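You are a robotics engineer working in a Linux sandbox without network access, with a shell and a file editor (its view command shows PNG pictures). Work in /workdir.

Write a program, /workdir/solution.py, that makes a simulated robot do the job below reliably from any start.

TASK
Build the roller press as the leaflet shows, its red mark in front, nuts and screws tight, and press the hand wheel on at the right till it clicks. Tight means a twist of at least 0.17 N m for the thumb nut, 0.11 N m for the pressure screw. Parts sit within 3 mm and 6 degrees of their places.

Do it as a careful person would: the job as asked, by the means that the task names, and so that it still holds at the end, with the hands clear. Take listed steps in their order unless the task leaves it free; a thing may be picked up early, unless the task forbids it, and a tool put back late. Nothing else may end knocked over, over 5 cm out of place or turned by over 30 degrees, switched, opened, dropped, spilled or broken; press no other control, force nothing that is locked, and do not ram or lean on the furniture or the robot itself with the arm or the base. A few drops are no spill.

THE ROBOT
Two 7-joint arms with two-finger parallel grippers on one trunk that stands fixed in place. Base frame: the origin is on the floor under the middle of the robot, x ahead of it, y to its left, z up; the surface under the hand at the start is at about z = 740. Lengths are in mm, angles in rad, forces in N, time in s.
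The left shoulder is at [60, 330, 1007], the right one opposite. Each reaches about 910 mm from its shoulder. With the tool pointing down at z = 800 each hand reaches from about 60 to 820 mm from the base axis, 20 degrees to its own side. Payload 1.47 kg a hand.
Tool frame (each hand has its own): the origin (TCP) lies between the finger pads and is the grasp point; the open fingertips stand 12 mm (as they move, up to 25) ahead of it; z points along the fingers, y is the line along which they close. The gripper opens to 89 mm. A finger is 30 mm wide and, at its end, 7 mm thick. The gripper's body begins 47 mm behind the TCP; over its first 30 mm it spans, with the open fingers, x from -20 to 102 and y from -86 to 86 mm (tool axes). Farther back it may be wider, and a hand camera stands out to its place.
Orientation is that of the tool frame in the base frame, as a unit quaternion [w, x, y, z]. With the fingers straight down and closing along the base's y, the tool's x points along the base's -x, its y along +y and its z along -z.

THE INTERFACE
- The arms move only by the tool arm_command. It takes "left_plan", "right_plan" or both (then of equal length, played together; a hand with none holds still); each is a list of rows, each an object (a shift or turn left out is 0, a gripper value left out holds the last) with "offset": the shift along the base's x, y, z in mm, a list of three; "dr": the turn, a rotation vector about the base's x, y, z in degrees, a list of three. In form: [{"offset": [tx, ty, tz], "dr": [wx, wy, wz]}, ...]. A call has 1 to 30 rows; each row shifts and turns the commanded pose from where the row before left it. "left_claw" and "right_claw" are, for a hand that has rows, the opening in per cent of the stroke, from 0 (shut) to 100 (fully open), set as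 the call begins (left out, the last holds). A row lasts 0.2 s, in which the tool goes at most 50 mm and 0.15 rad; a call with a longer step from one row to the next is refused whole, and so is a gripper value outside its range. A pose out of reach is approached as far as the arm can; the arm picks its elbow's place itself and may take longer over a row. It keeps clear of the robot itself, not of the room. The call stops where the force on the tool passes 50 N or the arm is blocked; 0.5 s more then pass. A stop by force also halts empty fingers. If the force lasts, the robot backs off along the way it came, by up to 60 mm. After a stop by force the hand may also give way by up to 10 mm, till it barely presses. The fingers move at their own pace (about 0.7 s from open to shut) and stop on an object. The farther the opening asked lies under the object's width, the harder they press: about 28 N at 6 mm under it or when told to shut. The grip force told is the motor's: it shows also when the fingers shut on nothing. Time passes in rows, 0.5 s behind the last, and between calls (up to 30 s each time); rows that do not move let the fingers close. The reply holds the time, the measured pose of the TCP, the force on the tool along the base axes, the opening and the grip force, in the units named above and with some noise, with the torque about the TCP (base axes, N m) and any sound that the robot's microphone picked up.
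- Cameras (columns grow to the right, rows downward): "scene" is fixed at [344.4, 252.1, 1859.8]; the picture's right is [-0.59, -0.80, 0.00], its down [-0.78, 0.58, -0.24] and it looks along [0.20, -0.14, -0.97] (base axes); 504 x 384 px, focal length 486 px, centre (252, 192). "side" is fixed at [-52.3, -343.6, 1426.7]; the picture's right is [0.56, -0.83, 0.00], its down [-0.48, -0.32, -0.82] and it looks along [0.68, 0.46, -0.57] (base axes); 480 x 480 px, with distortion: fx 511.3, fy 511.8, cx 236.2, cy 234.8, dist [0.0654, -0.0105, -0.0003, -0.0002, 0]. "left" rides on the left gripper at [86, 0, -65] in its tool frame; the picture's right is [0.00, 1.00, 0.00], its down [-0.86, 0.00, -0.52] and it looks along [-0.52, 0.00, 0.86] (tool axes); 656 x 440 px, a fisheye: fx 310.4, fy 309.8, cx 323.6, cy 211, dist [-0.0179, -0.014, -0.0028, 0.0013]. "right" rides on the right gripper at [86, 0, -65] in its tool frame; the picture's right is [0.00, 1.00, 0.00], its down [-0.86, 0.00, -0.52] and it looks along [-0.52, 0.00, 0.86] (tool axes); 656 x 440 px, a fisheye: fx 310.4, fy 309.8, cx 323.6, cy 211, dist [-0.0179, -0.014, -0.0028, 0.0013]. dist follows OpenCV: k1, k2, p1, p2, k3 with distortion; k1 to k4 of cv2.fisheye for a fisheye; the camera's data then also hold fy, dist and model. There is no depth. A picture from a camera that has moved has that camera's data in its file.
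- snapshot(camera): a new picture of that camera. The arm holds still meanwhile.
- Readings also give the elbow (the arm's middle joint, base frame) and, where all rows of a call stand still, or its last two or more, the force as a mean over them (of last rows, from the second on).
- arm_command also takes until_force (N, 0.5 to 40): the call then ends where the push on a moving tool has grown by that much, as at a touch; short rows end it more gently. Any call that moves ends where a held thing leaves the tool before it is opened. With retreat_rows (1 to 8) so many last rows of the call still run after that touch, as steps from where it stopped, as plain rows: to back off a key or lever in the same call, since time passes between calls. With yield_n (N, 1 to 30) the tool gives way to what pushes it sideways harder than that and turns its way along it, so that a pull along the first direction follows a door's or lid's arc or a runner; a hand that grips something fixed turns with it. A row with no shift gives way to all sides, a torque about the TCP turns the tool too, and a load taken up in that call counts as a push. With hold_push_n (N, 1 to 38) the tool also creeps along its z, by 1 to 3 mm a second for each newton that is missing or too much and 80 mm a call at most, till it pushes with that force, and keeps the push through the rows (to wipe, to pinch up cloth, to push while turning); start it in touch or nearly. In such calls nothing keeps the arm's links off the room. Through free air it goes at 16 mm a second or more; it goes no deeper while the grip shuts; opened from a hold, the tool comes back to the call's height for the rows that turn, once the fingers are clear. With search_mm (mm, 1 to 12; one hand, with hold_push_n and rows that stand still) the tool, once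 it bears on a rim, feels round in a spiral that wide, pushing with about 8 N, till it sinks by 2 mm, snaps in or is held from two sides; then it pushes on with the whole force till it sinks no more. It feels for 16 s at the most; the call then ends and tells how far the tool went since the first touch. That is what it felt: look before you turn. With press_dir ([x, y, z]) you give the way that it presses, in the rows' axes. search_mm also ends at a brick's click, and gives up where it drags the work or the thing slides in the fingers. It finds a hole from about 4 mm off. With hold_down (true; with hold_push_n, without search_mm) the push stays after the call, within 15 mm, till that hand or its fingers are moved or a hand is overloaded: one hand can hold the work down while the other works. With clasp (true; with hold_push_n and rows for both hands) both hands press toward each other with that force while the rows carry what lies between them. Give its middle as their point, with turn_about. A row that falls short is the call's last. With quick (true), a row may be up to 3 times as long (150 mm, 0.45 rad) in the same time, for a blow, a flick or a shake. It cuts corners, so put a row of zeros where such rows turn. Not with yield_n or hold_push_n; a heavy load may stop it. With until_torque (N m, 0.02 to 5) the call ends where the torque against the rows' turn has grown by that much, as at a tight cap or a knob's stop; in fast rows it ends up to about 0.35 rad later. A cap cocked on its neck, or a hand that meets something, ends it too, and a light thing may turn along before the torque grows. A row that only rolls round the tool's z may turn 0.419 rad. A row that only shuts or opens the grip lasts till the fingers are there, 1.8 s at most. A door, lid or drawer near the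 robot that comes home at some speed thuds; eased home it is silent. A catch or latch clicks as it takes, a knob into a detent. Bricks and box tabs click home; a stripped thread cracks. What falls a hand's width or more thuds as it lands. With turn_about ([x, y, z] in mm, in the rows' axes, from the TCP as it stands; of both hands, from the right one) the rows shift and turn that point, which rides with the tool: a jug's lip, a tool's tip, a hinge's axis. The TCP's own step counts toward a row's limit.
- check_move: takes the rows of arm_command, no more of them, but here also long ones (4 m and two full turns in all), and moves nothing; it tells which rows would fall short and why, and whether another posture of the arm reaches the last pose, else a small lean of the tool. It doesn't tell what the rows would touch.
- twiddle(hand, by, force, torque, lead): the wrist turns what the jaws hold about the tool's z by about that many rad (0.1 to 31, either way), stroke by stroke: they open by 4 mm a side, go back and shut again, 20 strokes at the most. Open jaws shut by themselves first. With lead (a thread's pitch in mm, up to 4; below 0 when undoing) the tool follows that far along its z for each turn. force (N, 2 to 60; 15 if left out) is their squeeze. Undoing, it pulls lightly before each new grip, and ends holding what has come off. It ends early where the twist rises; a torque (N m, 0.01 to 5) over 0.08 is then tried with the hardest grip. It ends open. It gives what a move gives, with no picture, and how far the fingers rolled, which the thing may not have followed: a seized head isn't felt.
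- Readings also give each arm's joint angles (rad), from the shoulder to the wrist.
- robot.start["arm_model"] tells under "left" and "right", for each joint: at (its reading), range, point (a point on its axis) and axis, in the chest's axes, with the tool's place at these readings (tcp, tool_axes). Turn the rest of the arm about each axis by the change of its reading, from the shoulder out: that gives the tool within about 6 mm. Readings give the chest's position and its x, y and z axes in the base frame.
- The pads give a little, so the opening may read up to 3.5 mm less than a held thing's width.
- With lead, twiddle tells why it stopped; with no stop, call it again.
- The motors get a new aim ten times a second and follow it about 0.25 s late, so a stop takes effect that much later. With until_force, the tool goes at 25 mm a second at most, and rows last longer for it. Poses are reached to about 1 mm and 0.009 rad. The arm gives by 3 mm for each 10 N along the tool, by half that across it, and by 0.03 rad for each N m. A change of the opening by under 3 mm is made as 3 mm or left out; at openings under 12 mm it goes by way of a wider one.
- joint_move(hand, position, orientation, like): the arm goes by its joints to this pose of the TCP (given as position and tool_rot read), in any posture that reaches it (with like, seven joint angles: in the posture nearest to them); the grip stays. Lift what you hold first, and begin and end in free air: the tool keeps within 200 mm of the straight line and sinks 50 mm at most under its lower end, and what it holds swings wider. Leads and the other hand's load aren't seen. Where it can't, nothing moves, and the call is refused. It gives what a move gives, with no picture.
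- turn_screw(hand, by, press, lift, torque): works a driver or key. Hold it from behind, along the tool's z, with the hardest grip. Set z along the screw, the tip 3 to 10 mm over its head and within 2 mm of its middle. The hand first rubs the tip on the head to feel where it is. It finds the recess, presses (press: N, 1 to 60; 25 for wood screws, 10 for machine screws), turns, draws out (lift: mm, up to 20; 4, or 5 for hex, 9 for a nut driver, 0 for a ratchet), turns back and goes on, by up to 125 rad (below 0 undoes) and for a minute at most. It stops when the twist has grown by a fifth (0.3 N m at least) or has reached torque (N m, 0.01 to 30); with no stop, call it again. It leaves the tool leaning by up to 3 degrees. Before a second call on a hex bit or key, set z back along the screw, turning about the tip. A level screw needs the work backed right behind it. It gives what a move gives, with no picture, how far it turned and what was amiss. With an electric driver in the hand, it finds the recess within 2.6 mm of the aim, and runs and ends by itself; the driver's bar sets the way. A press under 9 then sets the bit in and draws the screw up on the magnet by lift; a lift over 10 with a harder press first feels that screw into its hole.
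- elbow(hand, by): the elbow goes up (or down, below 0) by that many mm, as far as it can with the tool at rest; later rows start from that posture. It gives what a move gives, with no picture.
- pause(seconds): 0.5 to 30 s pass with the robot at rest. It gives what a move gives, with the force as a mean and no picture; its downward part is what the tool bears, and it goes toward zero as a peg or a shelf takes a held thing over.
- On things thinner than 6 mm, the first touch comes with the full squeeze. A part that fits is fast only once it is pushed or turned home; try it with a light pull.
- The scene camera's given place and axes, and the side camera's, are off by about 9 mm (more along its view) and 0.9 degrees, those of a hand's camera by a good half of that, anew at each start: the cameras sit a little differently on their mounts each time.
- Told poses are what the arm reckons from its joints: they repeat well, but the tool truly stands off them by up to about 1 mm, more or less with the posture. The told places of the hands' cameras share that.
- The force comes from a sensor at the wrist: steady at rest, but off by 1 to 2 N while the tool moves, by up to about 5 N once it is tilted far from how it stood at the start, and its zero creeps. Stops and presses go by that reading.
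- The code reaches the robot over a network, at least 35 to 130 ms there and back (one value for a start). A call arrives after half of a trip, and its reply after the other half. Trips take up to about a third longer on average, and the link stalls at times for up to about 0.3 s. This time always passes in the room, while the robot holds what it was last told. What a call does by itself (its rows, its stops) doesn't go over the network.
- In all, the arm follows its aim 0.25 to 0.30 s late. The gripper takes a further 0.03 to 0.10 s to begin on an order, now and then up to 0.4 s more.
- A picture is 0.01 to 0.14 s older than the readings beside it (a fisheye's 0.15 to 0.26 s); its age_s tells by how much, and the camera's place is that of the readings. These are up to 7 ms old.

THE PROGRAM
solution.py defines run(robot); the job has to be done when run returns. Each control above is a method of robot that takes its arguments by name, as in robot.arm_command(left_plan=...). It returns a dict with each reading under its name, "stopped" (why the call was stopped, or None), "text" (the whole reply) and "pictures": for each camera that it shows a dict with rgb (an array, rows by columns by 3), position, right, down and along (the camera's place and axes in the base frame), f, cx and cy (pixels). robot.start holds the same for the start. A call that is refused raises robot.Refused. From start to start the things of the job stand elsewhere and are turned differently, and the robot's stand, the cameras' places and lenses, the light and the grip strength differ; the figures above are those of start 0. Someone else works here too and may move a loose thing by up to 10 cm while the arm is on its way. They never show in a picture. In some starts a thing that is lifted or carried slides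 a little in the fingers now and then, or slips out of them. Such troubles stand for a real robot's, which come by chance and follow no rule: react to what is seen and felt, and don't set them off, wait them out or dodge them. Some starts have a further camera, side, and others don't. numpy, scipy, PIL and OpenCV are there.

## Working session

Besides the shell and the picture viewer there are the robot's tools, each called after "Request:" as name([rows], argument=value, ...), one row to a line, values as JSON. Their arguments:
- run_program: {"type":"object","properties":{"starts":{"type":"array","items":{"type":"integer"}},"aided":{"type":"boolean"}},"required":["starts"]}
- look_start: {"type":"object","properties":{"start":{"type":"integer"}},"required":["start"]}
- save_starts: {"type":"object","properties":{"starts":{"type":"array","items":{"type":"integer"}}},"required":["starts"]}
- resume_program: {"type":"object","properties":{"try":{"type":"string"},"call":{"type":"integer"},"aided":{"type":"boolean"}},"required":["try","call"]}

Start 0 reads:
time_s: 0.0
left_position: [362.1, 148.7, 1120.6]
left_tool_rot: [-0.001, -0.001, 1.0, 0.0]
left_contact_force: [0.0, 0.0, 0.0]
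left_moment: [0.0, 0.0, 0.0]
left_width: 88.7
left_finger_force: 0.0
left_joint angles: [1.152, -0.464, -0.449, 1.991, -0.195, 1.576, -2.396]
left_elbow: [44.0, 421.0, 1289.9]
right_position: [423.6, -186.2, 1060.8]
right_tool_rot: [0.001, -0.001, 1.0, 0.0]
right_contact_force: [0.0, 0.0, 0.0]
right_moment: [0.0, 0.0, 0.0]
right_width: 88.7
right_finger_force: 0.0
right_joint angles: [1.438, -0.501, -0.838, 2.063, -0.37, 1.438, -2.426]
right_elbow: [84.0, -444.0, 1280.9]
chest position: [-0.1, -0.1, 1007.0]
chest axes: [[1.0, 0.0004, 0.0], [-0.0004, 1.0, 0.0], [0.0, 0.0, 1.0]]
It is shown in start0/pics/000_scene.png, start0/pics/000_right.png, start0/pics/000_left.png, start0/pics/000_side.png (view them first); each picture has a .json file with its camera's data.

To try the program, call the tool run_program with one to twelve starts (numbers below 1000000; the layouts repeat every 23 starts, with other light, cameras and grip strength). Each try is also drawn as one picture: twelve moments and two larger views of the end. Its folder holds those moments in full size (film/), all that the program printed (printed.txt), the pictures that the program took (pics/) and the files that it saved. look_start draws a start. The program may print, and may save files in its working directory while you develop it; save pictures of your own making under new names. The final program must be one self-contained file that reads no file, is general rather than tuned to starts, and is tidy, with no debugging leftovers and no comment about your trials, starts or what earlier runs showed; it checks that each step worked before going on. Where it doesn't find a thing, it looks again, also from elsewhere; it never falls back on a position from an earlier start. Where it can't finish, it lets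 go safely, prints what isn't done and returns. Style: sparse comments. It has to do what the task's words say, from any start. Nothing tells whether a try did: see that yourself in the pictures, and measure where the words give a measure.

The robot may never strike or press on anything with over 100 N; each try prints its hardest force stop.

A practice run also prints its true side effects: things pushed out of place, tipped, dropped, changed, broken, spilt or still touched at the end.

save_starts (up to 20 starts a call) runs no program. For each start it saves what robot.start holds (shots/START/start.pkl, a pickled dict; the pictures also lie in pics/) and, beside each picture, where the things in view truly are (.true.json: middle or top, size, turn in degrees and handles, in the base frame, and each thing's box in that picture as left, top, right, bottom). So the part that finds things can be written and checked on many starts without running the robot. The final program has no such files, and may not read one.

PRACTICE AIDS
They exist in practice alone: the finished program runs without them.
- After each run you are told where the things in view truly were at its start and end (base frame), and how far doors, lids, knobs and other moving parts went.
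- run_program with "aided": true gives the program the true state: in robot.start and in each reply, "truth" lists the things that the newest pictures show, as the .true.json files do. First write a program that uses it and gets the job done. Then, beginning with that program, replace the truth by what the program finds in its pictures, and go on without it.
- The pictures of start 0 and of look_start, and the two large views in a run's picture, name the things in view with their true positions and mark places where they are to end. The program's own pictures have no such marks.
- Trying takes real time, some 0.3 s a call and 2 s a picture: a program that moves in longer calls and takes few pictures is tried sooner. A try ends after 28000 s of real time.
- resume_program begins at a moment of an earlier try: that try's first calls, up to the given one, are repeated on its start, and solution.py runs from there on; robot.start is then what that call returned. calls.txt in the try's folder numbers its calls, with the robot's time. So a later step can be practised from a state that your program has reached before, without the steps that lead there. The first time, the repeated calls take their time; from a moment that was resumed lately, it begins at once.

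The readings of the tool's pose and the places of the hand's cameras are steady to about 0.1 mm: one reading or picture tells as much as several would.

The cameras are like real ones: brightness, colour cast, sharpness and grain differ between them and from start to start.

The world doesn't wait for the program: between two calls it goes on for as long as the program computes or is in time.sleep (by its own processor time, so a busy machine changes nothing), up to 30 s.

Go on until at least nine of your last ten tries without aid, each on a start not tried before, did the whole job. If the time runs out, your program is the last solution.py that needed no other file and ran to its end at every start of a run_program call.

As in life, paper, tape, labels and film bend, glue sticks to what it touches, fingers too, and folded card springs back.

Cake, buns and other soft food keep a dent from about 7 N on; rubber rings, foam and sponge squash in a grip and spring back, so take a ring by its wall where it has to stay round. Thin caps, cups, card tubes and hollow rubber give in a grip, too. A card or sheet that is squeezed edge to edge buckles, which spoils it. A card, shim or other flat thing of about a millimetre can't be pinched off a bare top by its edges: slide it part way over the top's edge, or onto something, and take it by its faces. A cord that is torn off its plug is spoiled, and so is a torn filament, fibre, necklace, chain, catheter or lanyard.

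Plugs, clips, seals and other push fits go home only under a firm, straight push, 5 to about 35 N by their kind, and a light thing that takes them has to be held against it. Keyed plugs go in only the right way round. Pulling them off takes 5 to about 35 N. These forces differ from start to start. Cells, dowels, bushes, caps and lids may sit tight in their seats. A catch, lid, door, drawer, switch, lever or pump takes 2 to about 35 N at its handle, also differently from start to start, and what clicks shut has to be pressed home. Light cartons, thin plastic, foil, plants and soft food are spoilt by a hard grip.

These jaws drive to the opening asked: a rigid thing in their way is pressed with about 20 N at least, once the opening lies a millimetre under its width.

```bash
cd /workdir; ls -laR . | head -50; cat start0/pics/*.json; nproc; free -g; python3 -V; pip list 2>/dev/null
```

```text
.:
total 16
drwxr-xr-x  4 agent agent 4096 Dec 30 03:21 .
drwxr-xr-x 22 root  root  4096 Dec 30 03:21 ..
drwxr-xr-x  2 agent agent 4096 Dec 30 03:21 pics
drwxr-xr-x  3 agent agent 4096 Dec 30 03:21 start0

./pics:
total 8
drwxr-xr-x 2 agent agent 4096 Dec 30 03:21 .
drwxr-xr-x 4 agent agent 4096 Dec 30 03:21 ..

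./start0:
total 12
drwxr-xr-x 3 agent agent 4096 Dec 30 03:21 .
drwxr-xr-x 4 agent agent 4096 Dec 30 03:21 ..
drwxr-xr-x 2 agent agent 4096 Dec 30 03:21 pics

./start0/pics:
total 1524
drwxr-xr-x 2 agent agent   4096 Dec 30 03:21 .
drwxr-xr-x 3 agent agent   4096 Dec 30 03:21 ..
-rw-r--r-- 1 agent agent    270 Jan  1  1970 000_left.json
-rw-r--r-- 1 agent agent 384369 Jan  1  1970 000_left.png
-rw-r--r-- 1 agent agent    271 Jan  1  1970 000_right.json
-rw-r--r-- 1 agent agent 423638 Jan  1  1970 000_right.png
-rw-r--r-- 1 agent agent    195 Jan  1  1970 000_scene.json
-rw-r--r-- 1 agent agent 343790 Jan  1  1970 000_scene.png
-rw-r--r-- 1 agent agent    277 Jan  1  1970 000_side.json
-rw-r--r-- 1 agent agent 378756 Jan  1  1970 000_side.png
{"position": [275.6, 148.8, 1186.4], "right": [-0.0019, 1.0, 0.0005], "down": [0.8567, 0.0014, 0.5157], "along": [0.5157, 0.0014, -0.8567], "f": 310.4, "cx": 323.6, "cy": 211.0, "fy": 309.8, "dist": [-0.0179, -0.014, -0.0028, 0.0013], "model": "fisheye", "age_s": 0.167}{"position": [336.1, -186.5, 1124.9], "right": [-0.0014, 1.0, -0.0002], "down": [0.8555, 0.0013, 0.5178], "along": [0.5178, 0.0005, -0.8555], "f": 310.4, "cx": 323.6, "cy": 211.0, "fy": 309.8, "dist": [-0.0179, -0.014, -0.0028, 0.0013], "model": "fisheye", "age_s": 0.24}{"position": [344.4, 252.1, 1859.8], "right": [-0.5949, -0.8038, 0.0], "down": [-0.7797, 0.5771, -0.2432], "along": [0.1954, -0.1447, -0.97], "f": 486.5, "cx": 252.0, "cy": 192.0, "age_s": 0.034}{"position": [-52.3, -343.6, 1426.7], "right": [0.5611, -0.8278, 0.0], "down": [-0.4756, -0.3224, -0.8184], "along": [0.6775, 0.4592, -0.5746], "f": 511.3, "cx": 236.2, "cy": 234.8, "fy": 511.8, "dist": [0.0654, -0.0105, -0.0003, -0.0002, 0], "model": "radial", "age_s": 0.036}2
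               total        used        free      shared  buff/cache   available
Mem:               3           0           3           0           0           3
Swap:              0           0           0
Python 3.13.15
```

View /workdir/start0/pics/000_scene.png

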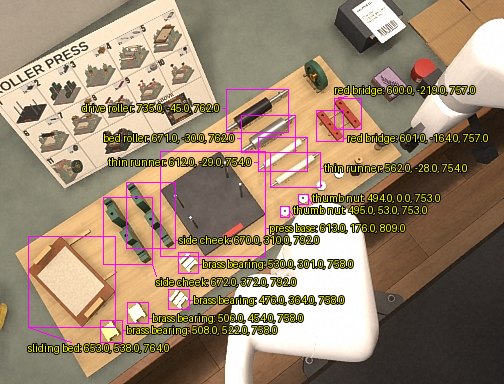

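View /workdir/start0/pics/000_right.png

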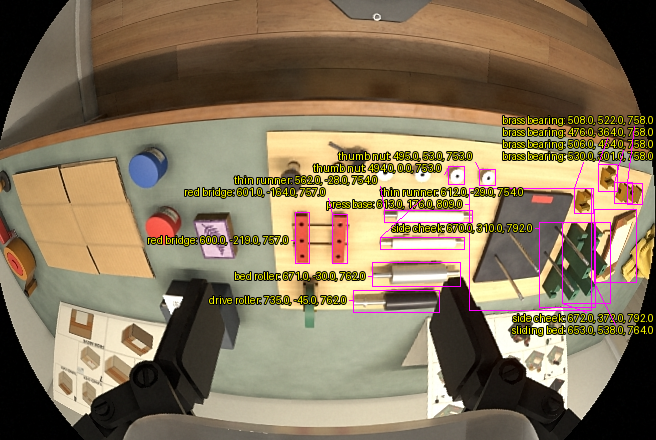

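View /workdir/start0/pics/000_left.png

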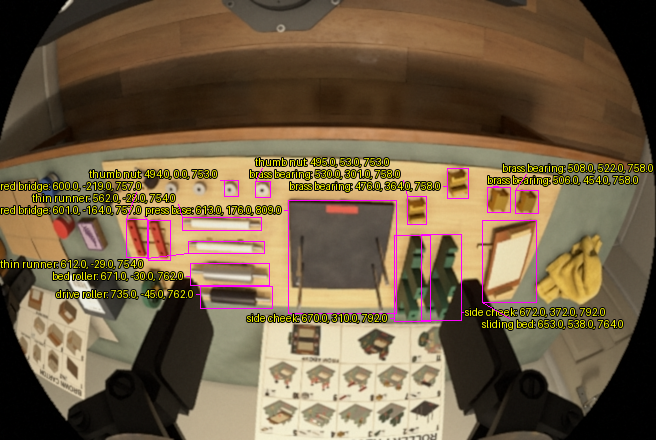

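View /workdir/start0/pics/000_side.png

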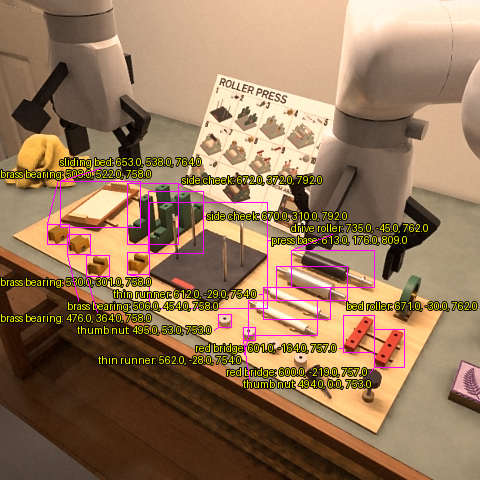

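Request:
save_starts(starts=[0,1,2,3,4,5,6,7,8,9,10,11,12,13,14,15,16,17,18,19])

```text
shots/0: start.pkl, pics/000_scene.true.json, pics/000_right.true.json, pics/000_left.true.json, pics/000_side.true.json
shots/1: start.pkl, pics/000_scene.true.json, pics/000_right.true.json, pics/000_left.true.json, pics/000_side.true.json
shots/2: start.pkl, pics/000_scene.true.json, pics/000_right.true.json, pics/000_left.true.json, pics/000_side.true.json
shots/3: start.pkl, pics/000_scene.true.json, pics/000_right.true.json, pics/000_left.true.json, pics/000_side.true.json
shots/4: start.pkl, pics/000_scene.true.json, pics/000_right.true.json, pics/000_left.true.json, pics/000_side.true.json
shots/5: start.pkl, pics/000_scene.true.json, pics/000_right.true.json, pics/000_left.true.json, pics/000_side.true.json
shots/6: start.pkl, pics/000_scene.true.json, pics/000_right.true.json, pics/000_left.true.json, pics/000_side.true.json
shots/7: start.pkl, pics/000_scene.true.json, pics/000_right.true.json, pics/000_left.true.json, pics/000_side.true.json
shots/8: start.pkl, pics/000_scene.true.json, pics/000_right.true.json, pics/000_left.true.json, pics/000_side.true.json
shots/9: start.pkl, pics/000_scene.true.json, pics/000_right.true.json, pics/000_left.true.json, pics/000_side.true.json
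shots/10: start.pkl, pics/000_scene.true.json, pics/000_right.true.json, pics/000_left.true.json, pics/000_side.true.json
shots/11: start.pkl, pics/000_scene.true.json, pics/000_right.true.json, pics/000_left.true.json, pics/000_side.true.json
shots/12: start.pkl, pics/000_scene.true.json, pics/000_right.true.json, pics/000_left.true.json, pics/000_side.true.json
shots/13: start.pkl, pics/000_scene.true.json, pics/000_right.true.json, pics/000_left.true.json, pics/000_side.true.json
shots/14: start.pkl, pics/000_scene.true.json, pics/000_right.true.json, pics/000_left.true.json, pics/000_side.true.json
shots/15: start.pkl, pics/000_scene.true.json, pics/000_right.true.json, pics/000_left.true.json, pics/000_side.true.json
shots/16: start.pkl, pics/000_scene.true.json, pics/000_right.true.json, pics/000_left.true.json, pics/000_side.true.json
shots/17: start.pkl, pics/000_scene.true.json, pics/000_right.true.json, pics/000_left.true.json, pics/000_side.true.json
shots/18: start.pkl, pics/000_scene.true.json, pics/000_right.true.json, pics/000_left.true.json, pics/000_side.true.json
shots/19: start.pkl, pics/000_scene.true.json, pics/000_right.true.json, pics/000_left.true.json, pics/000_side.true.json
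```

Request:
look_start(start=1)

```text
time_s: 0.0
left_position: [349.1, 177.5, 1099.5]
left_tool_rot: [0.0, -0.001, 1.0, -0.001]
left_contact_force: [0.0, 0.0, 0.0]
left_moment: [0.0, 0.0, 0.0]
left_width: 88.8
left_finger_force: 0.0
left_joint angles: [1.091, -0.572, -0.428, 2.128, -0.225, 1.545, -2.41]
left_elbow: [23.9, 445.1, 1279.1]
right_position: [368.9, -131.0, 1088.0]
right_tool_rot: [0.0, 0.0, 1.0, 0.0]
right_contact_force: [0.0, 0.0, 0.0]
right_moment: [0.0, 0.0, 0.0]
right_width: 88.8
right_finger_force: 0.0
right_joint angles: [0.997, -0.4, -0.337, 2.061, -0.131, 1.461, -2.442]
right_elbow: [37.9, -396.9, 1296.2]
chest position: [0.2, -0.1, 1007.0]
chest axes: [[1.0, 0.0004, 0.0], [-0.0004, 1.0, 0.0], [0.0, 0.0, 1.0]]
pictures: runs/002_start1/pics/000_scene.png, runs/002_start1/pics/000_right.png, runs/002_start1/pics/000_left.png, runs/002_start1/pics/000_side.png
```

```bash
cd /workdir; ls shots/0 shots/0/pics; for f in shots/0/pics/*.true.json; do echo $f; python3 -c "
import json,sys
d=json.load(open('$f'))
print(type(d))
for t in (d if isinstance(d,list) else d.items()): print(t)
"; done; python3 -c "
import pickle
d=pickle.load(open('shots/0/start.pkl','rb'))
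for k,v in d.items():
    if k=='pictures':
        for c,p in v.items(): print(c,{a:(b.shape if a=='rgb' else b) for a,b in p.items()})
    else: print(k,v)
"
```

```text
shots/0:
pics
start.pkl

shots/0/pics:
000_left.json
000_left.png
000_left.true.json
000_right.json
000_right.png
000_right.true.json
000_scene.json
000_scene.png
000_scene.true.json
000_side.json
000_side.png
000_side.true.json
shots/0/pics/000_left.true.json
<class 'dict'>
('time_s', 0.0)
('things', [{'name': 'press base', 'centre': [613.0, 176.0, 809.0], 'size': [170.0, 190.0, 126.0], 'yaw': -91.0, 'tilt': 0, 'foot_top_z': [746.0, 872.0], 'box': [288, 200, 396, 313]}, {'name': 'bed roller', 'centre': [671.0, -30.0, 762.0], 'size': [32.0, 32.0, 154.0], 'yaw': 179.0, 'tilt': 90, 'foot_top_z': [746.0, 778.0], 'box': [190, 263, 269, 285]}, {'name': 'drive roller', 'centre': [735.0, -45.0, 762.0], 'size': [32.0, 32.0, 181.0], 'yaw': 179.0, 'tilt': 90, 'foot_top_z': [746.0, 778.0], 'box': [200, 286, 272, 308]}, {'name': 'side cheek', 'centre': [670.0, 310.0, 792.0], 'size': [18.0, 168.0, 92.0], 'yaw': -91.0, 'tilt': 0, 'foot_top_z': [746.0, 838.0], 'box': [394, 235, 430, 321]}, {'name': 'thin runner', 'centre': [612.0, -29.0, 754.0], 'size': [16.0, 16.0, 144.0], 'yaw': 179.0, 'tilt': 90, 'foot_top_z': [746.0, 762.0], 'box': [188, 241, 264, 253]}, {'name': 'brass bearing', 'centre': [530.0, 301.0, 758.0], 'size': [27.0, 36.0, 24.0], 'yaw': 100.0, 'tilt': 0, 'foot_top_z': [746.0, 770.0], 'box': [407, 196, 426, 224]}, {'name': 'brass bearing', 'centre': [506.0, 454.0, 758.0], 'size': [27.0, 36.0, 24.0], 'yaw': -91.0, 'tilt': 180, 'foot_top_z': [746.0, 770.0], 'box': [487, 187, 510, 212]}, {'name': 'red bridge', 'centre': [601.0, -164.0, 757.0], 'size': [18.0, 84.0, 10.0], 'yaw': -91.0, 'tilt': 0, 'foot_top_z':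 [752.0, 762.0], 'box': [148, 220, 170, 260]}, {'name': 'side cheek', 'centre': [672.0, 372.0, 792.0], 'size': [18.0, 168.0, 92.0], 'yaw': -91.0, 'tilt': 0, 'foot_top_z': [746.0, 838.0], 'box': [421, 234, 461, 320]}, {'name': 'thin runner', 'centre': [562.0, -28.0, 754.0], 'size': [16.0, 16.0, 144.0], 'yaw': 179.0, 'tilt': 90, 'foot_top_z': [746.0, 762.0], 'box': [182, 217, 261, 230]}, {'name': 'brass bearing', 'centre': [476.0, 364.0, 758.0], 'size': [27.0, 36.0, 24.0], 'yaw': 106.0, 'tilt': 0, 'foot_top_z': [746.0, 770.0], 'box': [447, 168, 468, 198]}, {'name': 'brass bearing', 'centre': [508.0, 522.0, 758.0], 'size': [27.0, 36.0, 24.0], 'yaw': -91.0, 'tilt': 180, 'foot_top_z': [746.0, 770.0], 'box': [515, 190, 538, 213]}, {'name': 'red bridge', 'centre': [600.0, -219.0, 757.0], 'size': [18.0, 84.0, 10.0], 'yaw': -91.0, 'tilt': 0, 'foot_top_z': [752.0, 762.0], 'box': [126, 219, 147, 257]}, {'name': 'sliding bed', 'centre': [653.0, 538.0, 764.0], 'size': [105.0, 184.0, 22.0], 'yaw': 101.0, 'tilt': 6, 'foot_top_z': [746.0, 782.0], 'box': [482, 220, 536, 302]}, {'name': 'thumb nut', 'centre': [495.0, 53.0, 753.0], 'size': [22.0, 22.0, 14.0], 'yaw': -91.0, 'tilt': 0, 'foot_top_z': [746.0, 760.0], 'box': [255, 181, 270, 197]}, {'name': 'thumb nut', 'centre': [494.0, 0.0, 753.0], 'size': [22.0, 22.0, 14.0], 'yaw': -91.0, 'tilt': 0, 'foot_top_z': [746.0, 760.0], 'box': [224, 180, 238, 196]}])
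shots/0/pics/000_right.true.json
<class 'dict'>
('time_s', 0.0)
('things', [{'name': 'press base', 'centre': [613.0, 176.0, 809.0], 'size': [170.0, 190.0, 126.0], 'yaw': -91.0, 'tilt': 0, 'foot_top_z': [746.0, 872.0], 'box': [469, 188, 591, 310]}, {'name': 'bed roller', 'centre': [671.0, -30.0, 762.0], 'size': [32.0, 32.0, 154.0], 'yaw': 179.0, 'tilt': 90, 'foot_top_z': [746.0, 778.0], 'box': [372, 262, 460, 286]}, {'name': 'drive roller', 'centre': [735.0, -45.0, 762.0], 'size': [32.0, 32.0, 181.0], 'yaw': 179.0, 'tilt': 90, 'foot_top_z': [746.0, 778.0], 'box': [353, 290, 439, 312]}, {'name': 'side cheek', 'centre': [670.0, 310.0, 792.0], 'size': [18.0, 168.0, 92.0], 'yaw': -91.0, 'tilt': 0, 'foot_top_z': [746.0, 838.0], 'box': [539, 222, 595, 307]}, {'name': 'thin runner', 'centre': [612.0, -29.0, 754.0], 'size': [16.0, 16.0, 144.0], 'yaw': 179.0, 'tilt': 90, 'foot_top_z': [746.0, 762.0], 'box': [380, 237, 464, 249]}, {'name': 'brass bearing', 'centre': [530.0, 301.0, 758.0], 'size': [27.0, 36.0, 24.0], 'yaw': 100.0, 'tilt': 0, 'foot_top_z': [746.0, 770.0], 'box': [574, 188, 593, 213]}, {'name': 'brass bearing', 'centre': [506.0, 454.0, 758.0], 'size': [27.0, 36.0, 24.0], 'yaw': -91.0, 'tilt': 180, 'foot_top_z': [746.0, 770.0], 'box': [614, 182, 632, 203]}, {'name': 'red bridge', 'centre': [601.0, -164.0, 757.0], 'size': [18.0, 84.0, 10.0], 'yaw': -91.0, 'tilt': 0, 'foot_top_z': [752.0, 762.0], 'box': [332, 214, 347, 263]}, {'name': 'side cheek', 'centre': [672.0, 372.0, 792.0], 'size': [18.0, 168.0, 92.0], 'yaw': -91.0, 'tilt': 0, 'foot_top_z': [746.0, 838.0], 'box': [562, 222, 610, 303]}, {'name': 'thin runner', 'centre': [562.0, -28.0, 754.0], 'size': [16.0, 16.0, 144.0], 'yaw': 179.0, 'tilt': 90, 'foot_top_z': [746.0, 762.0], 'box': [384, 210, 472, 222]}, {'name':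 'brass bearing', 'centre': [476.0, 364.0, 758.0], 'size': [27.0, 36.0, 24.0], 'yaw': 106.0, 'tilt': 0, 'foot_top_z': [746.0, 770.0], 'box': [598, 164, 617, 191]}, {'name': 'brass bearing', 'centre': [508.0, 522.0, 758.0], 'size': [27.0, 36.0, 24.0], 'yaw': -91.0, 'tilt': 180, 'foot_top_z': [746.0, 770.0], 'box': [627, 183, 642, 204]}, {'name': 'red bridge', 'centre': [600.0, -219.0, 757.0], 'size': [18.0, 84.0, 10.0], 'yaw': -91.0, 'tilt': 0, 'foot_top_z': [752.0, 762.0], 'box': [295, 212, 309, 263]}, {'name': 'sliding bed', 'centre': [653.0, 538.0, 764.0], 'size': [105.0, 184.0, 22.0], 'yaw': 101.0, 'tilt': 6, 'foot_top_z': [746.0, 782.0], 'box': [594, 209, 636, 282]}, {'name': 'thumb nut', 'centre': [495.0, 53.0, 753.0], 'size': [22.0, 22.0, 14.0], 'yaw': -91.0, 'tilt': 0, 'foot_top_z': [746.0, 760.0], 'box': [479, 169, 495, 185]}, {'name': 'thumb nut', 'centre': [494.0, 0.0, 753.0], 'size': [22.0, 22.0, 14.0], 'yaw': -91.0, 'tilt': 0, 'foot_top_z': [746.0, 760.0], 'box': [448, 166, 464, 184]}])
shots/0/pics/000_scene.true.json
<class 'dict'>
('time_s', 0.0)
('things', [{'name': 'press base', 'centre': [613.0, 176.0, 809.0], 'size': [170.0, 190.0, 126.0], 'yaw': -91.0, 'tilt': 0, 'foot_top_z': [746.0, 872.0], 'box': [160, 151, 265, 256]}, {'name': 'bed roller', 'centre': [671.0, -30.0, 762.0], 'size': [32.0, 32.0, 154.0], 'yaw': 179.0, 'tilt': 90, 'foot_top_z': [746.0, 778.0], 'box': [241, 115, 295, 152]}, {'name': 'drive roller', 'centre': [735.0, -45.0, 762.0], 'size': [32.0, 32.0, 181.0], 'yaw': 179.0, 'tilt': 90, 'foot_top_z': [746.0, 778.0], 'box': [226, 89, 288, 132]}, {'name': 'side cheek', 'centre': [670.0, 310.0, 792.0], 'size': [18.0, 168.0, 92.0], 'yaw': -91.0, 'tilt': 0, 'foot_top_z': [746.0, 838.0], 'box': [126, 182, 175, 248]}, {'name': 'thin runner', 'centre':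 [612.0, -29.0, 754.0], 'size': [16.0, 16.0, 144.0], 'yaw': 179.0, 'tilt': 90, 'foot_top_z': [746.0, 762.0], 'box': [258, 137, 307, 171]}, {'name': 'brass bearing', 'centre': [530.0, 301.0, 758.0], 'size': [27.0, 36.0, 24.0], 'yaw': 100.0, 'tilt': 0, 'foot_top_z': [746.0, 770.0], 'box': [178, 252, 198, 273]}, {'name': 'brass bearing', 'centre': [506.0, 454.0, 758.0], 'size': [27.0, 36.0, 24.0], 'yaw': -91.0, 'tilt': 180, 'foot_top_z': [746.0, 770.0], 'box': [127, 302, 148, 323]}, {'name': 'red bridge', 'centre': [601.0, -164.0, 757.0], 'size': [18.0, 84.0, 10.0], 'yaw': -91.0, 'tilt': 0, 'foot_top_z': [752.0, 762.0], 'box': [316, 110, 343, 141]}, {'name': 'side cheek', 'centre': [672.0, 372.0, 792.0], 'size': [18.0, 168.0, 92.0], 'yaw': -91.0, 'tilt': 0, 'foot_top_z': [746.0, 838.0], 'box': [103, 197, 152, 264]}, {'name': 'thin runner', 'centre': [562.0, -28.0, 754.0], 'size': [16.0, 16.0, 144.0], 'yaw': 179.0, 'tilt': 90, 'foot_top_z': [746.0, 762.0], 'box': [270, 152, 320, 187]}, {'name': 'brass bearing', 'centre': [476.0, 364.0, 758.0], 'size': [27.0, 36.0, 24.0], 'yaw': 106.0, 'tilt': 0, 'foot_top_z': [746.0, 770.0], 'box': [168, 289, 189, 309]}, {'name': 'brass bearing', 'centre': [508.0, 522.0, 758.0], 'size': [27.0, 36.0, 24.0], 'yaw': -91.0, 'tilt': 180, 'foot_top_z': [746.0, 770.0], 'box': [100, 320, 122, 342]}, {'name': 'red bridge', 'centre': [600.0, -219.0, 757.0], 'size': [18.0, 84.0, 10.0], 'yaw': -91.0, 'tilt': 0, 'foot_top_z': [752.0, 762.0], 'box': [334, 98, 361, 129]}, {'name': 'sliding bed', 'centre': [653.0, 538.0, 764.0], 'size': [105.0, 184.0, 22.0], 'yaw': 101.0, 'tilt': 6, 'foot_top_z': [746.0, 782.0], 'box': [28, 236, 115, 327]}, {'name': 'thumb nut', 'centre': [495.0, 53.0, 753.0], 'size': [22.0, 22.0, 14.0], 'yaw': -91.0, 'tilt': 0, 'foot_top_z':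 [746.0, 760.0], 'box': [280, 206, 289, 217]}, {'name': 'thumb nut', 'centre': [494.0, 0.0, 753.0], 'size': [22.0, 22.0, 14.0], 'yaw': -91.0, 'tilt': 0, 'foot_top_z': [746.0, 760.0], 'box': [298, 194, 308, 204]}])
shots/0/pics/000_side.true.json
<class 'dict'>
('time_s', 0.0)
('things', [{'name': 'press base', 'centre': [613.0, 176.0, 809.0], 'size': [170.0, 190.0, 126.0], 'yaw': -91.0, 'tilt': 0, 'foot_top_z': [746.0, 872.0], 'box': [149, 202, 267, 308]}, {'name': 'bed roller', 'centre': [671.0, -30.0, 762.0], 'size': [32.0, 32.0, 154.0], 'yaw': 179.0, 'tilt': 90, 'foot_top_z': [746.0, 778.0], 'box': [276, 266, 347, 300]}, {'name': 'drive roller', 'centre': [735.0, -45.0, 762.0], 'size': [32.0, 32.0, 181.0], 'yaw': 179.0, 'tilt': 90, 'foot_top_z': [746.0, 778.0], 'box': [291, 250, 374, 287]}, {'name': 'side cheek', 'centre': [670.0, 310.0, 792.0], 'size': [18.0, 168.0, 92.0], 'yaw': -91.0, 'tilt': 0, 'foot_top_z': [746.0, 838.0], 'box': [148, 191, 203, 253]}, {'name': 'thin runner', 'centre': [612.0, -29.0, 754.0], 'size': [16.0, 16.0, 144.0], 'yaw': 179.0, 'tilt': 90, 'foot_top_z': [746.0, 762.0], 'box': [263, 287, 330, 319]}, {'name': 'brass bearing', 'centre': [530.0, 301.0, 758.0], 'size': [27.0, 36.0, 24.0], 'yaw': 100.0, 'tilt': 0, 'foot_top_z': [746.0, 770.0], 'box': [127, 252, 149, 274]}, {'name': 'brass bearing', 'centre': [506.0, 454.0, 758.0], 'size': [27.0, 36.0, 24.0], 'yaw': -91.0, 'tilt': 180, 'foot_top_z': [746.0, 770.0], 'box': [67, 234, 90, 254]}, {'name': 'red bridge', 'centre': [601.0, -164.0, 757.0], 'size': [18.0, 84.0, 10.0], 'yaw': -91.0, 'tilt': 0, 'foot_top_z': [752.0, 762.0], 'box': [343, 315, 374, 352]}, {'name': 'side cheek', 'centre': [672.0, 372.0, 792.0], 'size': [18.0, 168.0, 92.0], 'yaw': -91.0, 'tilt': 0, 'foot_top_z': [746.0, 838.0],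 'box': [127, 183, 178, 244]}, {'name': 'thin runner', 'centre': [562.0, -28.0, 754.0], 'size': [16.0, 16.0, 144.0], 'yaw': 179.0, 'tilt': 90, 'foot_top_z': [746.0, 762.0], 'box': [248, 300, 317, 335]}, {'name': 'brass bearing', 'centre': [476.0, 364.0, 758.0], 'size': [27.0, 36.0, 24.0], 'yaw': 106.0, 'tilt': 0, 'foot_top_z': [746.0, 770.0], 'box': [86, 255, 109, 276]}, {'name': 'brass bearing', 'centre': [508.0, 522.0, 758.0], 'size': [27.0, 36.0, 24.0], 'yaw': -91.0, 'tilt': 180, 'foot_top_z': [746.0, 770.0], 'box': [47, 224, 69, 244]}, {'name': 'red bridge', 'centre': [600.0, -219.0, 757.0], 'size': [18.0, 84.0, 10.0], 'yaw': -91.0, 'tilt': 0, 'foot_top_z': [752.0, 762.0], 'box': [374, 329, 404, 367]}, {'name': 'sliding bed', 'centre': [653.0, 538.0, 764.0], 'size': [105.0, 184.0, 22.0], 'yaw': 101.0, 'tilt': 6, 'foot_top_z': [746.0, 782.0], 'box': [60, 181, 140, 227]}, {'name': 'thumb nut', 'centre': [495.0, 53.0, 753.0], 'size': [22.0, 22.0, 14.0], 'yaw': -91.0, 'tilt': 0, 'foot_top_z': [746.0, 760.0], 'box': [218, 314, 231, 327]}, {'name': 'thumb nut', 'centre': [494.0, 0.0, 753.0], 'size': [22.0, 22.0, 14.0], 'yaw': -91.0, 'tilt': 0, 'foot_top_z': [746.0, 760.0], 'box': [243, 327, 255, 340]}])
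stopped None
text time_s: 0.0
left_position: [362.1, 148.7, 1120.6]
left_tool_rot: [-0.001, -0.001, 1.0, 0.0]
left_contact_force: [0.0, 0.0, 0.0]
left_moment: [0.0, 0.0, 0.0]
left_width: 88.7
left_finger_force: 0.0
left_joint angles: [1.152, -0.464, -0.449, 1.991, -0.195, 1.576, -2.396]
left_elbow: [44.0, 421.0, 1289.9]
right_position: [423.6, -186.2, 1060.8]
right_tool_rot: [0.001, -0.001, 1.0, 0.0]
right_contact_force: [0.0, 0.0, 0.0]
right_moment: [0.0, 0.0, 0.0]
right_width: 88.7
right_finger_force: 0.0
right_joint angles: [1.438, -0.501, -0.838, 2.063, -0.37, 1.438, -2.426]
right_elbow: [84.0, -444.0, 1280.9]
chest position: [-0.1, -0.1, 1007.0]
chest axes: [[1.0, 0.0004, 0.0], [-0.0004, 1.0, 0.0], [0.0, 0.0, 1.0]]
time_s 0.0
left_position [362.1, 148.7, 1120.6]
left_tool_rot [-0.001, -0.001, 1.0, 0.0]
left_contact_force [0.0, 0.0, 0.0]
left_moment [0.0, 0.0, 0.0]
left_width 88.7
left_finger_force 0.0
left_joint angles [1.152, -0.464, -0.449, 1.991, -0.195, 1.576, -2.396]
left_elbow [44.0, 421.0, 1289.9]
right_position [423.6, -186.2, 1060.8]
right_tool_rot [0.001, -0.001, 1.0, 0.0]
right_contact_force [0.0, 0.0, 0.0]
right_moment [0.0, 0.0, 0.0]
right_width 88.7
right_finger_force 0.0
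right_joint angles [1.438, -0.501, -0.838, 2.063, -0.37, 1.438, -2.426]
right_elbow [84.0, -444.0, 1280.9]
chest position [-0.1, -0.1, 1007.0]
chest axes [[1.0, 0.0004, 0.0], [-0.0004, 1.0, 0.0], [0.0, 0.0, 1.0]]
scene {'position': array([ 344.4,  252.1, 1859.8]), 'right': array([-0.5949, -0.8038,  0.    ]), 'down': array([-0.7797,  0.5771, -0.2432]), 'along': array([ 0.1954, -0.1447, -0.97  ]), 'f': 486.5, 'cx': 252.0, 'cy': 192.0, 'age_s': 0.034, 'rgb': (384, 504, 3)}
right {'position': array([ 336.1, -186.5, 1124.9]), 'right': array([-1.4e-03,  1.0e+00, -2.0e-04]), 'down': array([0.8555, 0.0013, 0.5178]), 'along': array([ 5.178e-01,  5.000e-04, -8.555e-01]), 'f': 310.4, 'cx': 323.6, 'cy': 211.0, 'fy': 309.8, 'dist': array([-0.0179, -0.014 , -0.0028,  0.0013]), 'model': 'fisheye', 'age_s': 0.24, 'rgb': (440, 656, 3)}
left {'position': array([ 275.6,  148.8, 1186.4]), 'right': array([-1.9e-03,  1.0e+00,  5.0e-04]), 'down': array([0.8567, 0.0014, 0.5157]), 'along': array([ 0.5157,  0.0014, -0.8567]), 'f': 310.4, 'cx': 323.6, 'cy': 211.0, 'fy': 309.8, 'dist': array([-0.0179, -0.014 , -0.0028,  0.0013]), 'model': 'fisheye', 'age_s': 0.167, 'rgb': (440, 656, 3)}
side {'position': array([ -52.3, -343.6, 1426.7]), 'right': array([ 0.5611, -0.8278,  0.    ]), 'down': array([-0.4756, -0.3224, -0.8184]), 'along': array([ 0.6775,  0.4592, -0.5746]), 'f': 511.3, 'cx': 236.2, 'cy': 234.8, 'fy': 511.8, 'dist': array([ 0.0654, -0.0105, -0.0003, -0.0002,  0.    ]), 'model': 'radial', 'age_s': 0.036, 'rgb': (480, 480, 3)}
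arm_model {'left': {'at': [1.15174, -0.46461, -0.44942, 1.99107, -0.19583, 1.57586, -2.39669], 'range': [[-3.05433, 3.05433], [-2.02458, 2.05949], [-3.05433, 3.05433], [-0.05236, 3.15905], [-3.05433, 3.05433], [-1.65806, 3.10669], [-3.05433, 3.05433]], 'point': [[60.0, 330.0, 0.0], [60.0, 330.0, 0.0], [6.6, 449.9, 261.9], [44.6, 420.6, 283.1], [306.6, 199.9, 360.4], [306.6, 199.9, 360.4], [362.4, 148.5, 263.3]], 'axis': [[0.0, 0.0, -1.0], [0.9135, 0.4068, 0.0], [0.1823, -0.4094, -0.894], [0.6648, 0.7212, -0.1947], [-0.7358, 0.6772, -0.0038], [0.6772, 0.7358, -0.0001], [0.001, -0.0007, 1.0]], 'slides': [False, False, False, False, False, False, False], 'tcp': [362.3, 148.7, 113.5], 'tool_axes': [[-1.0, -0.0009, 0.001], [-0.0009, 1.0, 0.0007], [-0.001, 0.0007, -1.0]]}, 'right': {'at': [1.43815, -0.50178, -0.83846, 2.0628, -0.36984, 1.43885, -2.42618], 'range': [[-3.05433, 3.05433], [-2.02458, 2.05949], [-3.05433, 3.05433], [-0.05236, 3.15905], [-3.05433, 3.05433], [-1.65806, 3.10669], [-3.05433, 3.05433]], 'point': [[60.0, -330.0, 0.0], [60.0, -330.0, 0.0], [41.4, -469.7, 256.9], [84.1, -444.3, 273.8], [365.8, -236.4, 300.7], [365.8, -236.4, 300.7], [423.2, -186.5, 203.7]], 'axis': [[0.0, 0.0, 1.0], [-0.9912, 0.1322, 0.0], [-0.0636, -0.4767, 0.8768], [-0.5766, 0.7346, 0.3576], [0.748, 0.6507, -0.1307], [-0.6564, 0.7544, -0.0007], [0.0011, 0.0, -1.0]], 'slides': [False, False, False, False, False, False, False], 'tcp': [423.4, -186.5, 53.9], 'tool_axes': [[-1.0, -0.0006, -0.0011], [-0.0006, 1.0, 0.0], [0.0011, 0.0, -1.0]]}}
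```

View /workdir/runs/002_start1/pics/000_side.png

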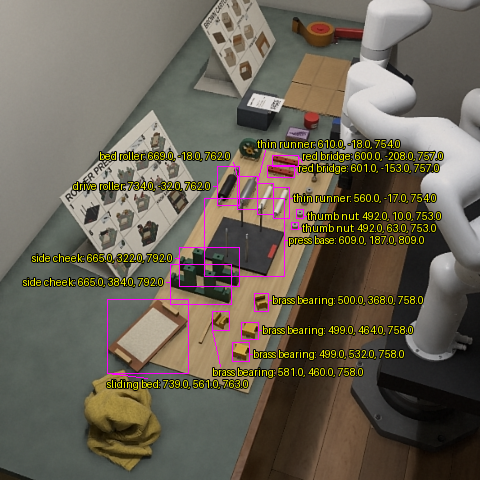

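```bash
cd /workdir; cat > tr.py <<'E'
import json,glob,sys
for s in range(23):
    seen={}
    fs=glob.glob(f'shots/{s}/pics/*.true.json')
    for f in fs:
        for t in json.load(open(f))['things']:
            seen[(t['name'],tuple(t['centre']))]=t
    print('---',s,len(fs))
    print(' | '.join(f"{k[0]} {[int(c) for c in k[1]]} y{int(t['yaw'])} t{t['tilt']}" for k,t in sorted(seen.items())))
E
python3 tr.py
```

```text
--- 0 4
bed roller [671, -30, 762] y179 t90 | brass bearing [476, 364, 758] y106 t0 | brass bearing [506, 454, 758] y-91 t180 | brass bearing [508, 522, 758] y-91 t180 | brass bearing [530, 301, 758] y100 t0 | drive roller [735, -45, 762] y179 t90 | press base [613, 176, 809] y-91 t0 | red bridge [600, -219, 757] y-91 t0 | red bridge [601, -164, 757] y-91 t0 | side cheek [670, 310, 792] y-91 t0 | side cheek [672, 372, 792] y-91 t0 | sliding bed [653, 538, 764] y101 t6 | thin runner [562, -28, 754] y179 t90 | thin runner [612, -29, 754] y179 t90 | thumb nut [494, 0, 753] y-91 t0 | thumb nut [495, 53, 753] y-91 t0
--- 1 4
bed roller [669, -18, 762] y180 t90 | brass bearing [499, 464, 758] y-90 t180 | brass bearing [499, 532, 758] y-90 t180 | brass bearing [500, 368, 758] y-146 t0 | brass bearing [581, 460, 758] y76 t0 | drive roller [734, -32, 762] y180 t90 | press base [609, 187, 809] y-90 t0 | red bridge [600, -208, 757] y-90 t0 | red bridge [601, -153, 757] y-90 t0 | side cheek [665, 322, 792] y-90 t0 | side cheek [665, 384, 792] y-90 t0 | sliding bed [739, 561, 763] y161 t5 | thin runner [560, -17, 754] y180 t90 | thin runner [610, -18, 754] y180 t90 | thumb nut [492, 10, 753] y-90 t0 | thumb nut [492, 63, 753] y-90 t0
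--- 2 4
bed roller [669, -66, 762] y-180 t90 | brass bearing [494, 414, 758] y-90 t180 | brass bearing [494, 482, 758] y-90 t180 | brass bearing [498, 264, 758] y8 t0 | brass bearing [539, 566, 758] y-9 t0 | drive roller [734, -80, 762] y-180 t90 | press base [606, 138, 809] y-90 t0 | red bridge [602, -257, 757] y-90 t0 | red bridge [602, -202, 757] y-90 t0 | side cheek [661, 274, 792] y-90 t0 | side cheek [661, 336, 792] y-90 t0 | sliding bed [737, 423, 763] y-89 t7 | thin runner [560, -67, 754] y-180 t90 | thin runner [610, -67, 754] y-180 t90 | thumb nut [492, -40, 753] y-90 t0 | thumb nut [492, 13, 753] y-90 t0
--- 3 4
bed roller [667, -125, 762] y-180 t90 | brass bearing [493, 356, 758] y-90 t180 | brass bearing [493, 424, 758] y-90 t180 | brass bearing [524, 250, 758] y151 t0 | brass bearing [567, 453, 758] y158 t0 | drive roller [732, -138, 762] y-180 t90 | press base [605, 80, 809] y-90 t0 | red bridge [600, -315, 757] y-90 t0 | red bridge [600, -260, 757] y-90 t0 | side cheek [660, 215, 792] y-90 t0 | side cheek [660, 277, 792] y-90 t0 | sliding bed [707, 450, 763] y129 t7 | thin runner [558, -125, 754] y-180 t90 | thin runner [608, -125, 754] y-180 t90 | thumb nut [490, -98, 753] y-90 t0 | thumb nut [490, -45, 753] y-90 t0
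--- 4 4
bed roller [667, -75, 762] y-180 t90 | brass bearing [454, 559, 758] y-98 t0 | brass bearing [493, 406, 758] y-90 t180 | brass bearing [493, 474, 758] y-90 t180 | brass bearing [559, 507, 758] y-76 t0 | drive roller [732, -88, 762] y-180 t90 | press base [605, 130, 809] y-90 t0 | red bridge [600, -265, 757] y-90 t0 | red bridge [600, -210, 757] y-90 t0 | side cheek [660, 265, 792] y-90 t0 | side cheek [660, 327, 792] y-90 t0 | sliding bed [698, 505, 763] y128 t5 | thin runner [558, -75, 754] y-180 t90 | thin runner [608, -75, 754] y-180 t90 | thumb nut [490, -48, 753] y-90 t0 | thumb nut [490, 5, 753] y-90 t0
--- 5 4
bed roller [697, -165, 762] y-180 t90 | brass bearing [517, 443, 758] y7 t0 | brass bearing [523, 316, 758] y-90 t180 | brass bearing [523, 384, 758] y-90 t180 | brass bearing [565, 201, 758] y-159 t0 | drive roller [762, -179, 762] y180 t90 | press base [601, 38, 809] y83 t0 | red bridge [630, -355, 757] y-90 t0 | red bridge [630, -300, 757] y-90 t0 | side cheek [690, 175, 792] y-90 t0 | side cheek [690, 237, 792] y-90 t0 | sliding bed [738, 401, 764] y93 t7 | thin runner [588, -165, 754] y-180 t90 | thin runner [638, -165, 754] y-180 t90 | thumb nut [520, -138, 753] y-90 t0 | thumb nut [520, -85, 753] y-90 t0
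--- 6 4
bed roller [667, -75, 762] y-180 t90 | brass bearing [465, 556, 758] y-143 t0 | brass bearing [493, 406, 758] y-90 t180 | brass bearing [493, 474, 758] y-90 t180 | brass bearing [785, 286, 756] y-115 t10 | drive roller [732, -88, 762] y-180 t90 | press base [605, 130, 809] y-90 t0 | red bridge [600, -265, 757] y-90 t0 | red bridge [600, -210, 757] y-90 t0 | side cheek [660, 265, 792] y-90 t0 | side cheek [660, 327, 792] y-90 t0 | sliding bed [632, 515, 762] y131 t5 | thin runner [558, -75, 754] y-180 t90 | thin runner [608, -75, 754] y-180 t90 | thumb nut [490, -48, 753] y-90 t0 | thumb nut [490, 5, 753] y-90 t0
--- 7 4
bed roller [666, -79, 762] y179 t90 | brass bearing [504, 406, 758] y-91 t180 | brass bearing [506, 474, 758] y-91 t180 | brass bearing [547, 270, 758] y20 t0 | brass bearing [577, 416, 758] y8 t0 | drive roller [731, -94, 762] y179 t90 | press base [609, 128, 809] y-91 t0 | red bridge [594, -267, 757] y-91 t0 | red bridge [595, -212, 757] y-91 t0 | side cheek [667, 261, 792] y-91 t0 | side cheek [669, 323, 792] y-91 t0 | sliding bed [746, 449, 763] y87 t8 | thin runner [557, -76, 754] y179 t90 | thin runner [607, -77, 754] y179 t90 | thumb nut [490, -47, 753] y-91 t0 | thumb nut [507, 21, 753] y180 t0
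--- 8 4
bed roller [667, 25, 762] y-180 t90 | brass bearing [493, 506, 758] y-90 t180 | brass bearing [493, 574, 758] y-90 t180 | brass bearing [506, 355, 758] y26 t0 | brass bearing [552, 613, 758] y110 t0 | drive roller [732, 12, 762] y-180 t90 | press base [605, 230, 809] y-90 t0 | red bridge [600, -165, 757] y-90 t0 | red bridge [600, -110, 757] y-90 t0 | side cheek [660, 365, 792] y-90 t0 | side cheek [660, 427, 792] y-90 t0 | sliding bed [689, 565, 765] y-36 t0 | thin runner [558, 25, 754] y-180 t90 | thin runner [608, 25, 754] y-180 t90 | thumb nut [490, 52, 753] y-90 t0 | thumb nut [490, 105, 753] y-90 t0
--- 9 4
bed roller [693, -120, 762] y-179 t90 | brass bearing [488, 223, 758] y-169 t0 | brass bearing [507, 425, 758] y-89 t180 | brass bearing [508, 357, 758] y-89 t180 | brass bearing [525, 506, 758] y-105 t0 | drive roller [758, -132, 762] y-179 t90 | press base [517, 94, 808] y2 t1 | red bridge [629, -257, 757] y-89 t0 | red bridge [630, -312, 757] y-89 t0 | side cheek [677, 282, 792] y-89 t0 | side cheek [678, 220, 792] y-89 t0 | sliding bed [728, 470, 762] y-6 t5 | thin runner [584, -123, 754] y-179 t90 | thin runner [634, -121, 754] y-179 t90 | thumb nut [513, -31, 753] y-12 t0 | thumb nut [515, -97, 753] y-89 t0
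--- 10 4
bed roller [682, -69, 762] y179 t90 | brass bearing [471, 342, 758] y92 t0 | brass bearing [477, 541, 758] y98 t0 | brass bearing [514, 414, 758] y-91 t180 | brass bearing [515, 482, 758] y-91 t180 | drive roller [747, -83, 762] y179 t90 | press base [623, 137, 809] y-91 t0 | red bridge [612, -258, 757] y-91 t0 | red bridge [613, -203, 757] y-91 t0 | side cheek [679, 271, 792] y-91 t0 | side cheek [680, 333, 792] y-91 t0 | sliding bed [740, 460, 765] y-85 t0 | thin runner [573, -67, 754] y179 t90 | thin runner [623, -68, 754] y179 t90 | thumb nut [505, -40, 753] y-91 t0 | thumb nut [506, 13, 753] y-91 t0
--- 11 4
bed roller [688, -69, 762] y-179 t90 | brass bearing [503, 476, 758] y-89 t180 | brass bearing [505, 408, 758] y-89 t180 | brass bearing [508, 535, 758] y-14 t0 | brass bearing [636, 440, 758] y23 t0 | drive roller [753, -82, 762] y-179 t90 | press base [622, 134, 809] y-89 t0 | red bridge [623, -206, 757] y-89 t0 | red bridge [624, -261, 757] y-89 t0 | side cheek [673, 332, 792] y-89 t0 | side cheek [674, 270, 792] y-89 t0 | sliding bed [751, 498, 762] y-23 t7 | thin runner [579, -71, 754] y-179 t90 | thin runner [629, -70, 754] y-179 t90 | thumb nut [509, 7, 753] y-89 t0 | thumb nut [510, -46, 753] y-89 t0
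--- 12 4
bed roller [667, -75, 762] y-180 t90 | brass bearing [492, 310, 758] y-67 t0 | brass bearing [493, 406, 758] y-90 t180 | brass bearing [493, 474, 758] y-90 t180 | brass bearing [739, 366, 758] y79 t0 | drive roller [732, -88, 762] y-180 t90 | press base [624, 127, 809] y4 t0 | red bridge [600, -265, 757] y-90 t0 | red bridge [600, -210, 757] y-90 t0 | side cheek [660, 265, 792] y-90 t0 | side cheek [660, 327, 792] y-90 t0 | sliding bed [641, 504, 763] y94 t6 | thin runner [558, -75, 754] y-180 t90 | thin runner [608, -75, 754] y-180 t90 | thumb nut [490, -48, 753] y-90 t0 | thumb nut [490, 5, 753] y-90 t0
--- 13 4
bed roller [767, -175, 762] y-180 t90 | brass bearing [592, 253, 758] y31 t0 | brass bearing [593, 306, 758] y-90 t180 | brass bearing [593, 374, 758] y-90 t180 | brass bearing [604, 180, 758] y-40 t0 | drive roller [832, -188, 762] y-180 t90 | press base [609, 16, 809] y-92 t0 | red bridge [700, -365, 757] y-90 t0 | red bridge [700, -310, 757] y-90 t0 | side cheek [760, 165, 792] y-90 t0 | side cheek [760, 227, 792] y-90 t0 | sliding bed [761, 378, 765] y76 t0 | thin runner [658, -175, 754] y-180 t90 | thin runner [708, -175, 754] y-180 t90 | thumb nut [590, -148, 753] y-90 t0 | thumb nut [590, -95, 753] y-90 t0
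--- 14 4
bed roller [672, -18, 762] y-180 t90 | brass bearing [459, 401, 758] y-137 t0 | brass bearing [460, 326, 758] y34 t0 | brass bearing [496, 462, 758] y-90 t180 | brass bearing [496, 530, 758] y-90 t180 | drive roller [737, -31, 762] y-180 t90 | press base [689, 199, 809] y-86 t0 | red bridge [605, -153, 757] y-90 t0 | red bridge [606, -208, 757] y-90 t0 | side cheek [663, 322, 792] y-90 t0 | side cheek [663, 384, 792] y-90 t0 | sliding bed [647, 558, 762] y134 t3 | thin runner [563, -18, 754] y-180 t90 | thin runner [613, -18, 754] y-180 t90 | thumb nut [495, 8, 753] y-90 t0 | thumb nut [495, 61, 753] y-90 t0
--- 15 4
bed roller [689, -166, 762] y-179 t90 | brass bearing [492, 161, 758] y58 t0 | brass bearing [505, 380, 758] y-89 t180 | brass bearing [506, 312, 758] y-89 t180 | brass bearing [563, 285, 758] y23 t0 | drive roller [754, -179, 762] y-179 t90 | press base [623, 38, 809] y-89 t0 | red bridge [624, -302, 757] y-89 t0 | red bridge [625, -357, 757] y-89 t0 | side cheek [675, 236, 792] y-89 t0 | side cheek [676, 174, 792] y-89 t0 | sliding bed [693, 383, 762] y164 t6 | thin runner [580, -168, 754] y-179 t90 | thin runner [630, -167, 754] y-179 t90 | thumb nut [510, -89, 753] y-89 t0 | thumb nut [511, -142, 753] y-89 t0
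--- 16 4
bed roller [667, -25, 762] y-180 t90 | brass bearing [463, 306, 758] y-25 t0 | brass bearing [493, 456, 758] y-90 t180 | brass bearing [493, 524, 758] y-90 t180 | brass bearing [562, 545, 758] y73 t0 | drive roller [732, -38, 762] y-180 t90 | press base [605, 180, 809] y-90 t0 | red bridge [600, -215, 757] y-90 t0 | red bridge [600, -160, 757] y-90 t0 | side cheek [660, 315, 792] y-90 t0 | side cheek [660, 377, 792] y-90 t0 | sliding bed [713, 521, 765] y-105 t0 | thin runner [558, -25, 754] y-180 t90 | thin runner [608, -25, 754] y-180 t90 | thumb nut [490, 2, 753] y-90 t0 | thumb nut [490, 55, 753] y-90 t0
--- 17 4
bed roller [688, -123, 762] y-179 t90 | brass bearing [476, 467, 758] y79 t0 | brass bearing [505, 423, 758] y-89 t180 | brass bearing [506, 355, 758] y-89 t180 | brass bearing [540, 247, 758] y-59 t0 | drive roller [754, -136, 762] y-179 t90 | press base [623, 81, 809] y-89 t0 | red bridge [624, -314, 757] y-89 t0 | red bridge [624, -259, 757] y-89 t0 | side cheek [674, 279, 792] y-89 t0 | side cheek [675, 217, 792] y-89 t0 | sliding bed [675, 428, 765] y78 t0 | thin runner [579, -125, 754] y-179 t90 | thin runner [629, -124, 754] y-179 t90 | thumb nut [510, -46, 753] y-89 t0 | thumb nut [511, -99, 753] y-89 t0
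--- 18 4
bed roller [667, -75, 762] y-180 t90 | brass bearing [476, 353, 758] y-50 t0 | brass bearing [479, 544, 758] y-47 t0 | brass bearing [493, 406, 758] y-90 t180 | brass bearing [493, 474, 758] y-90 t180 | drive roller [732, -88, 762] y-180 t90 | press base [605, 130, 809] y-90 t0 | red bridge [600, -265, 757] y-90 t0 | red bridge [600, -210, 757] y-90 t0 | side cheek [660, 265, 792] y-90 t0 | side cheek [660, 327, 792] y-90 t0 | sliding bed [646, 493, 762] y163 t4 | thin runner [558, -75, 754] y-180 t90 | thin runner [608, -75, 754] y-180 t90 | thumb nut [490, -48, 753] y-90 t0 | thumb nut [490, 5, 753] y-90 t0
--- 19 4
bed roller [734, -29, 762] y179 t90 | brass bearing [524, 337, 758] y51 t0 | brass bearing [567, 455, 758] y-91 t180 | brass bearing [568, 523, 758] y-91 t180 | brass bearing [613, 612, 758] y88 t0 | drive roller [799, -43, 762] y179 t90 | press base [675, 177, 809] y-91 t0 | red bridge [664, -218, 757] y-91 t0 | red bridge [665, -163, 757] y-91 t0 | side cheek [732, 311, 792] y-91 t0 | side cheek [733, 373, 792] y-91 t0 | sliding bed [778, 537, 764] y134 t5 | thin runner [625, -27, 754] y179 t90 | thin runner [675, -28, 754] y179 t90 | thumb nut [557, 1, 753] y-91 t0 | thumb nut [558, 54, 753] y-91 t0
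--- 20 0

--- 21 0

--- 22 0
```

Request:
save_starts(starts=[20,21,22,23,24,25])

```text
shots/20: start.pkl, pics/000_scene.true.json, pics/000_right.true.json, pics/000_left.true.json, pics/000_side.true.json
shots/21: start.pkl, pics/000_scene.true.json, pics/000_right.true.json, pics/000_left.true.json, pics/000_side.true.json
shots/22: start.pkl, pics/000_scene.true.json, pics/000_right.true.json, pics/000_left.true.json, pics/000_side.true.json
shots/23: start.pkl, pics/000_scene.true.json, pics/000_right.true.json, pics/000_left.true.json, pics/000_side.true.json
shots/24: start.pkl, pics/000_scene.true.json, pics/000_right.true.json, pics/000_left.true.json, pics/000_side.true.json
shots/25: start.pkl, pics/000_scene.true.json, pics/000_right.true.json, pics/000_left.true.json, pics/000_side.true.json
```

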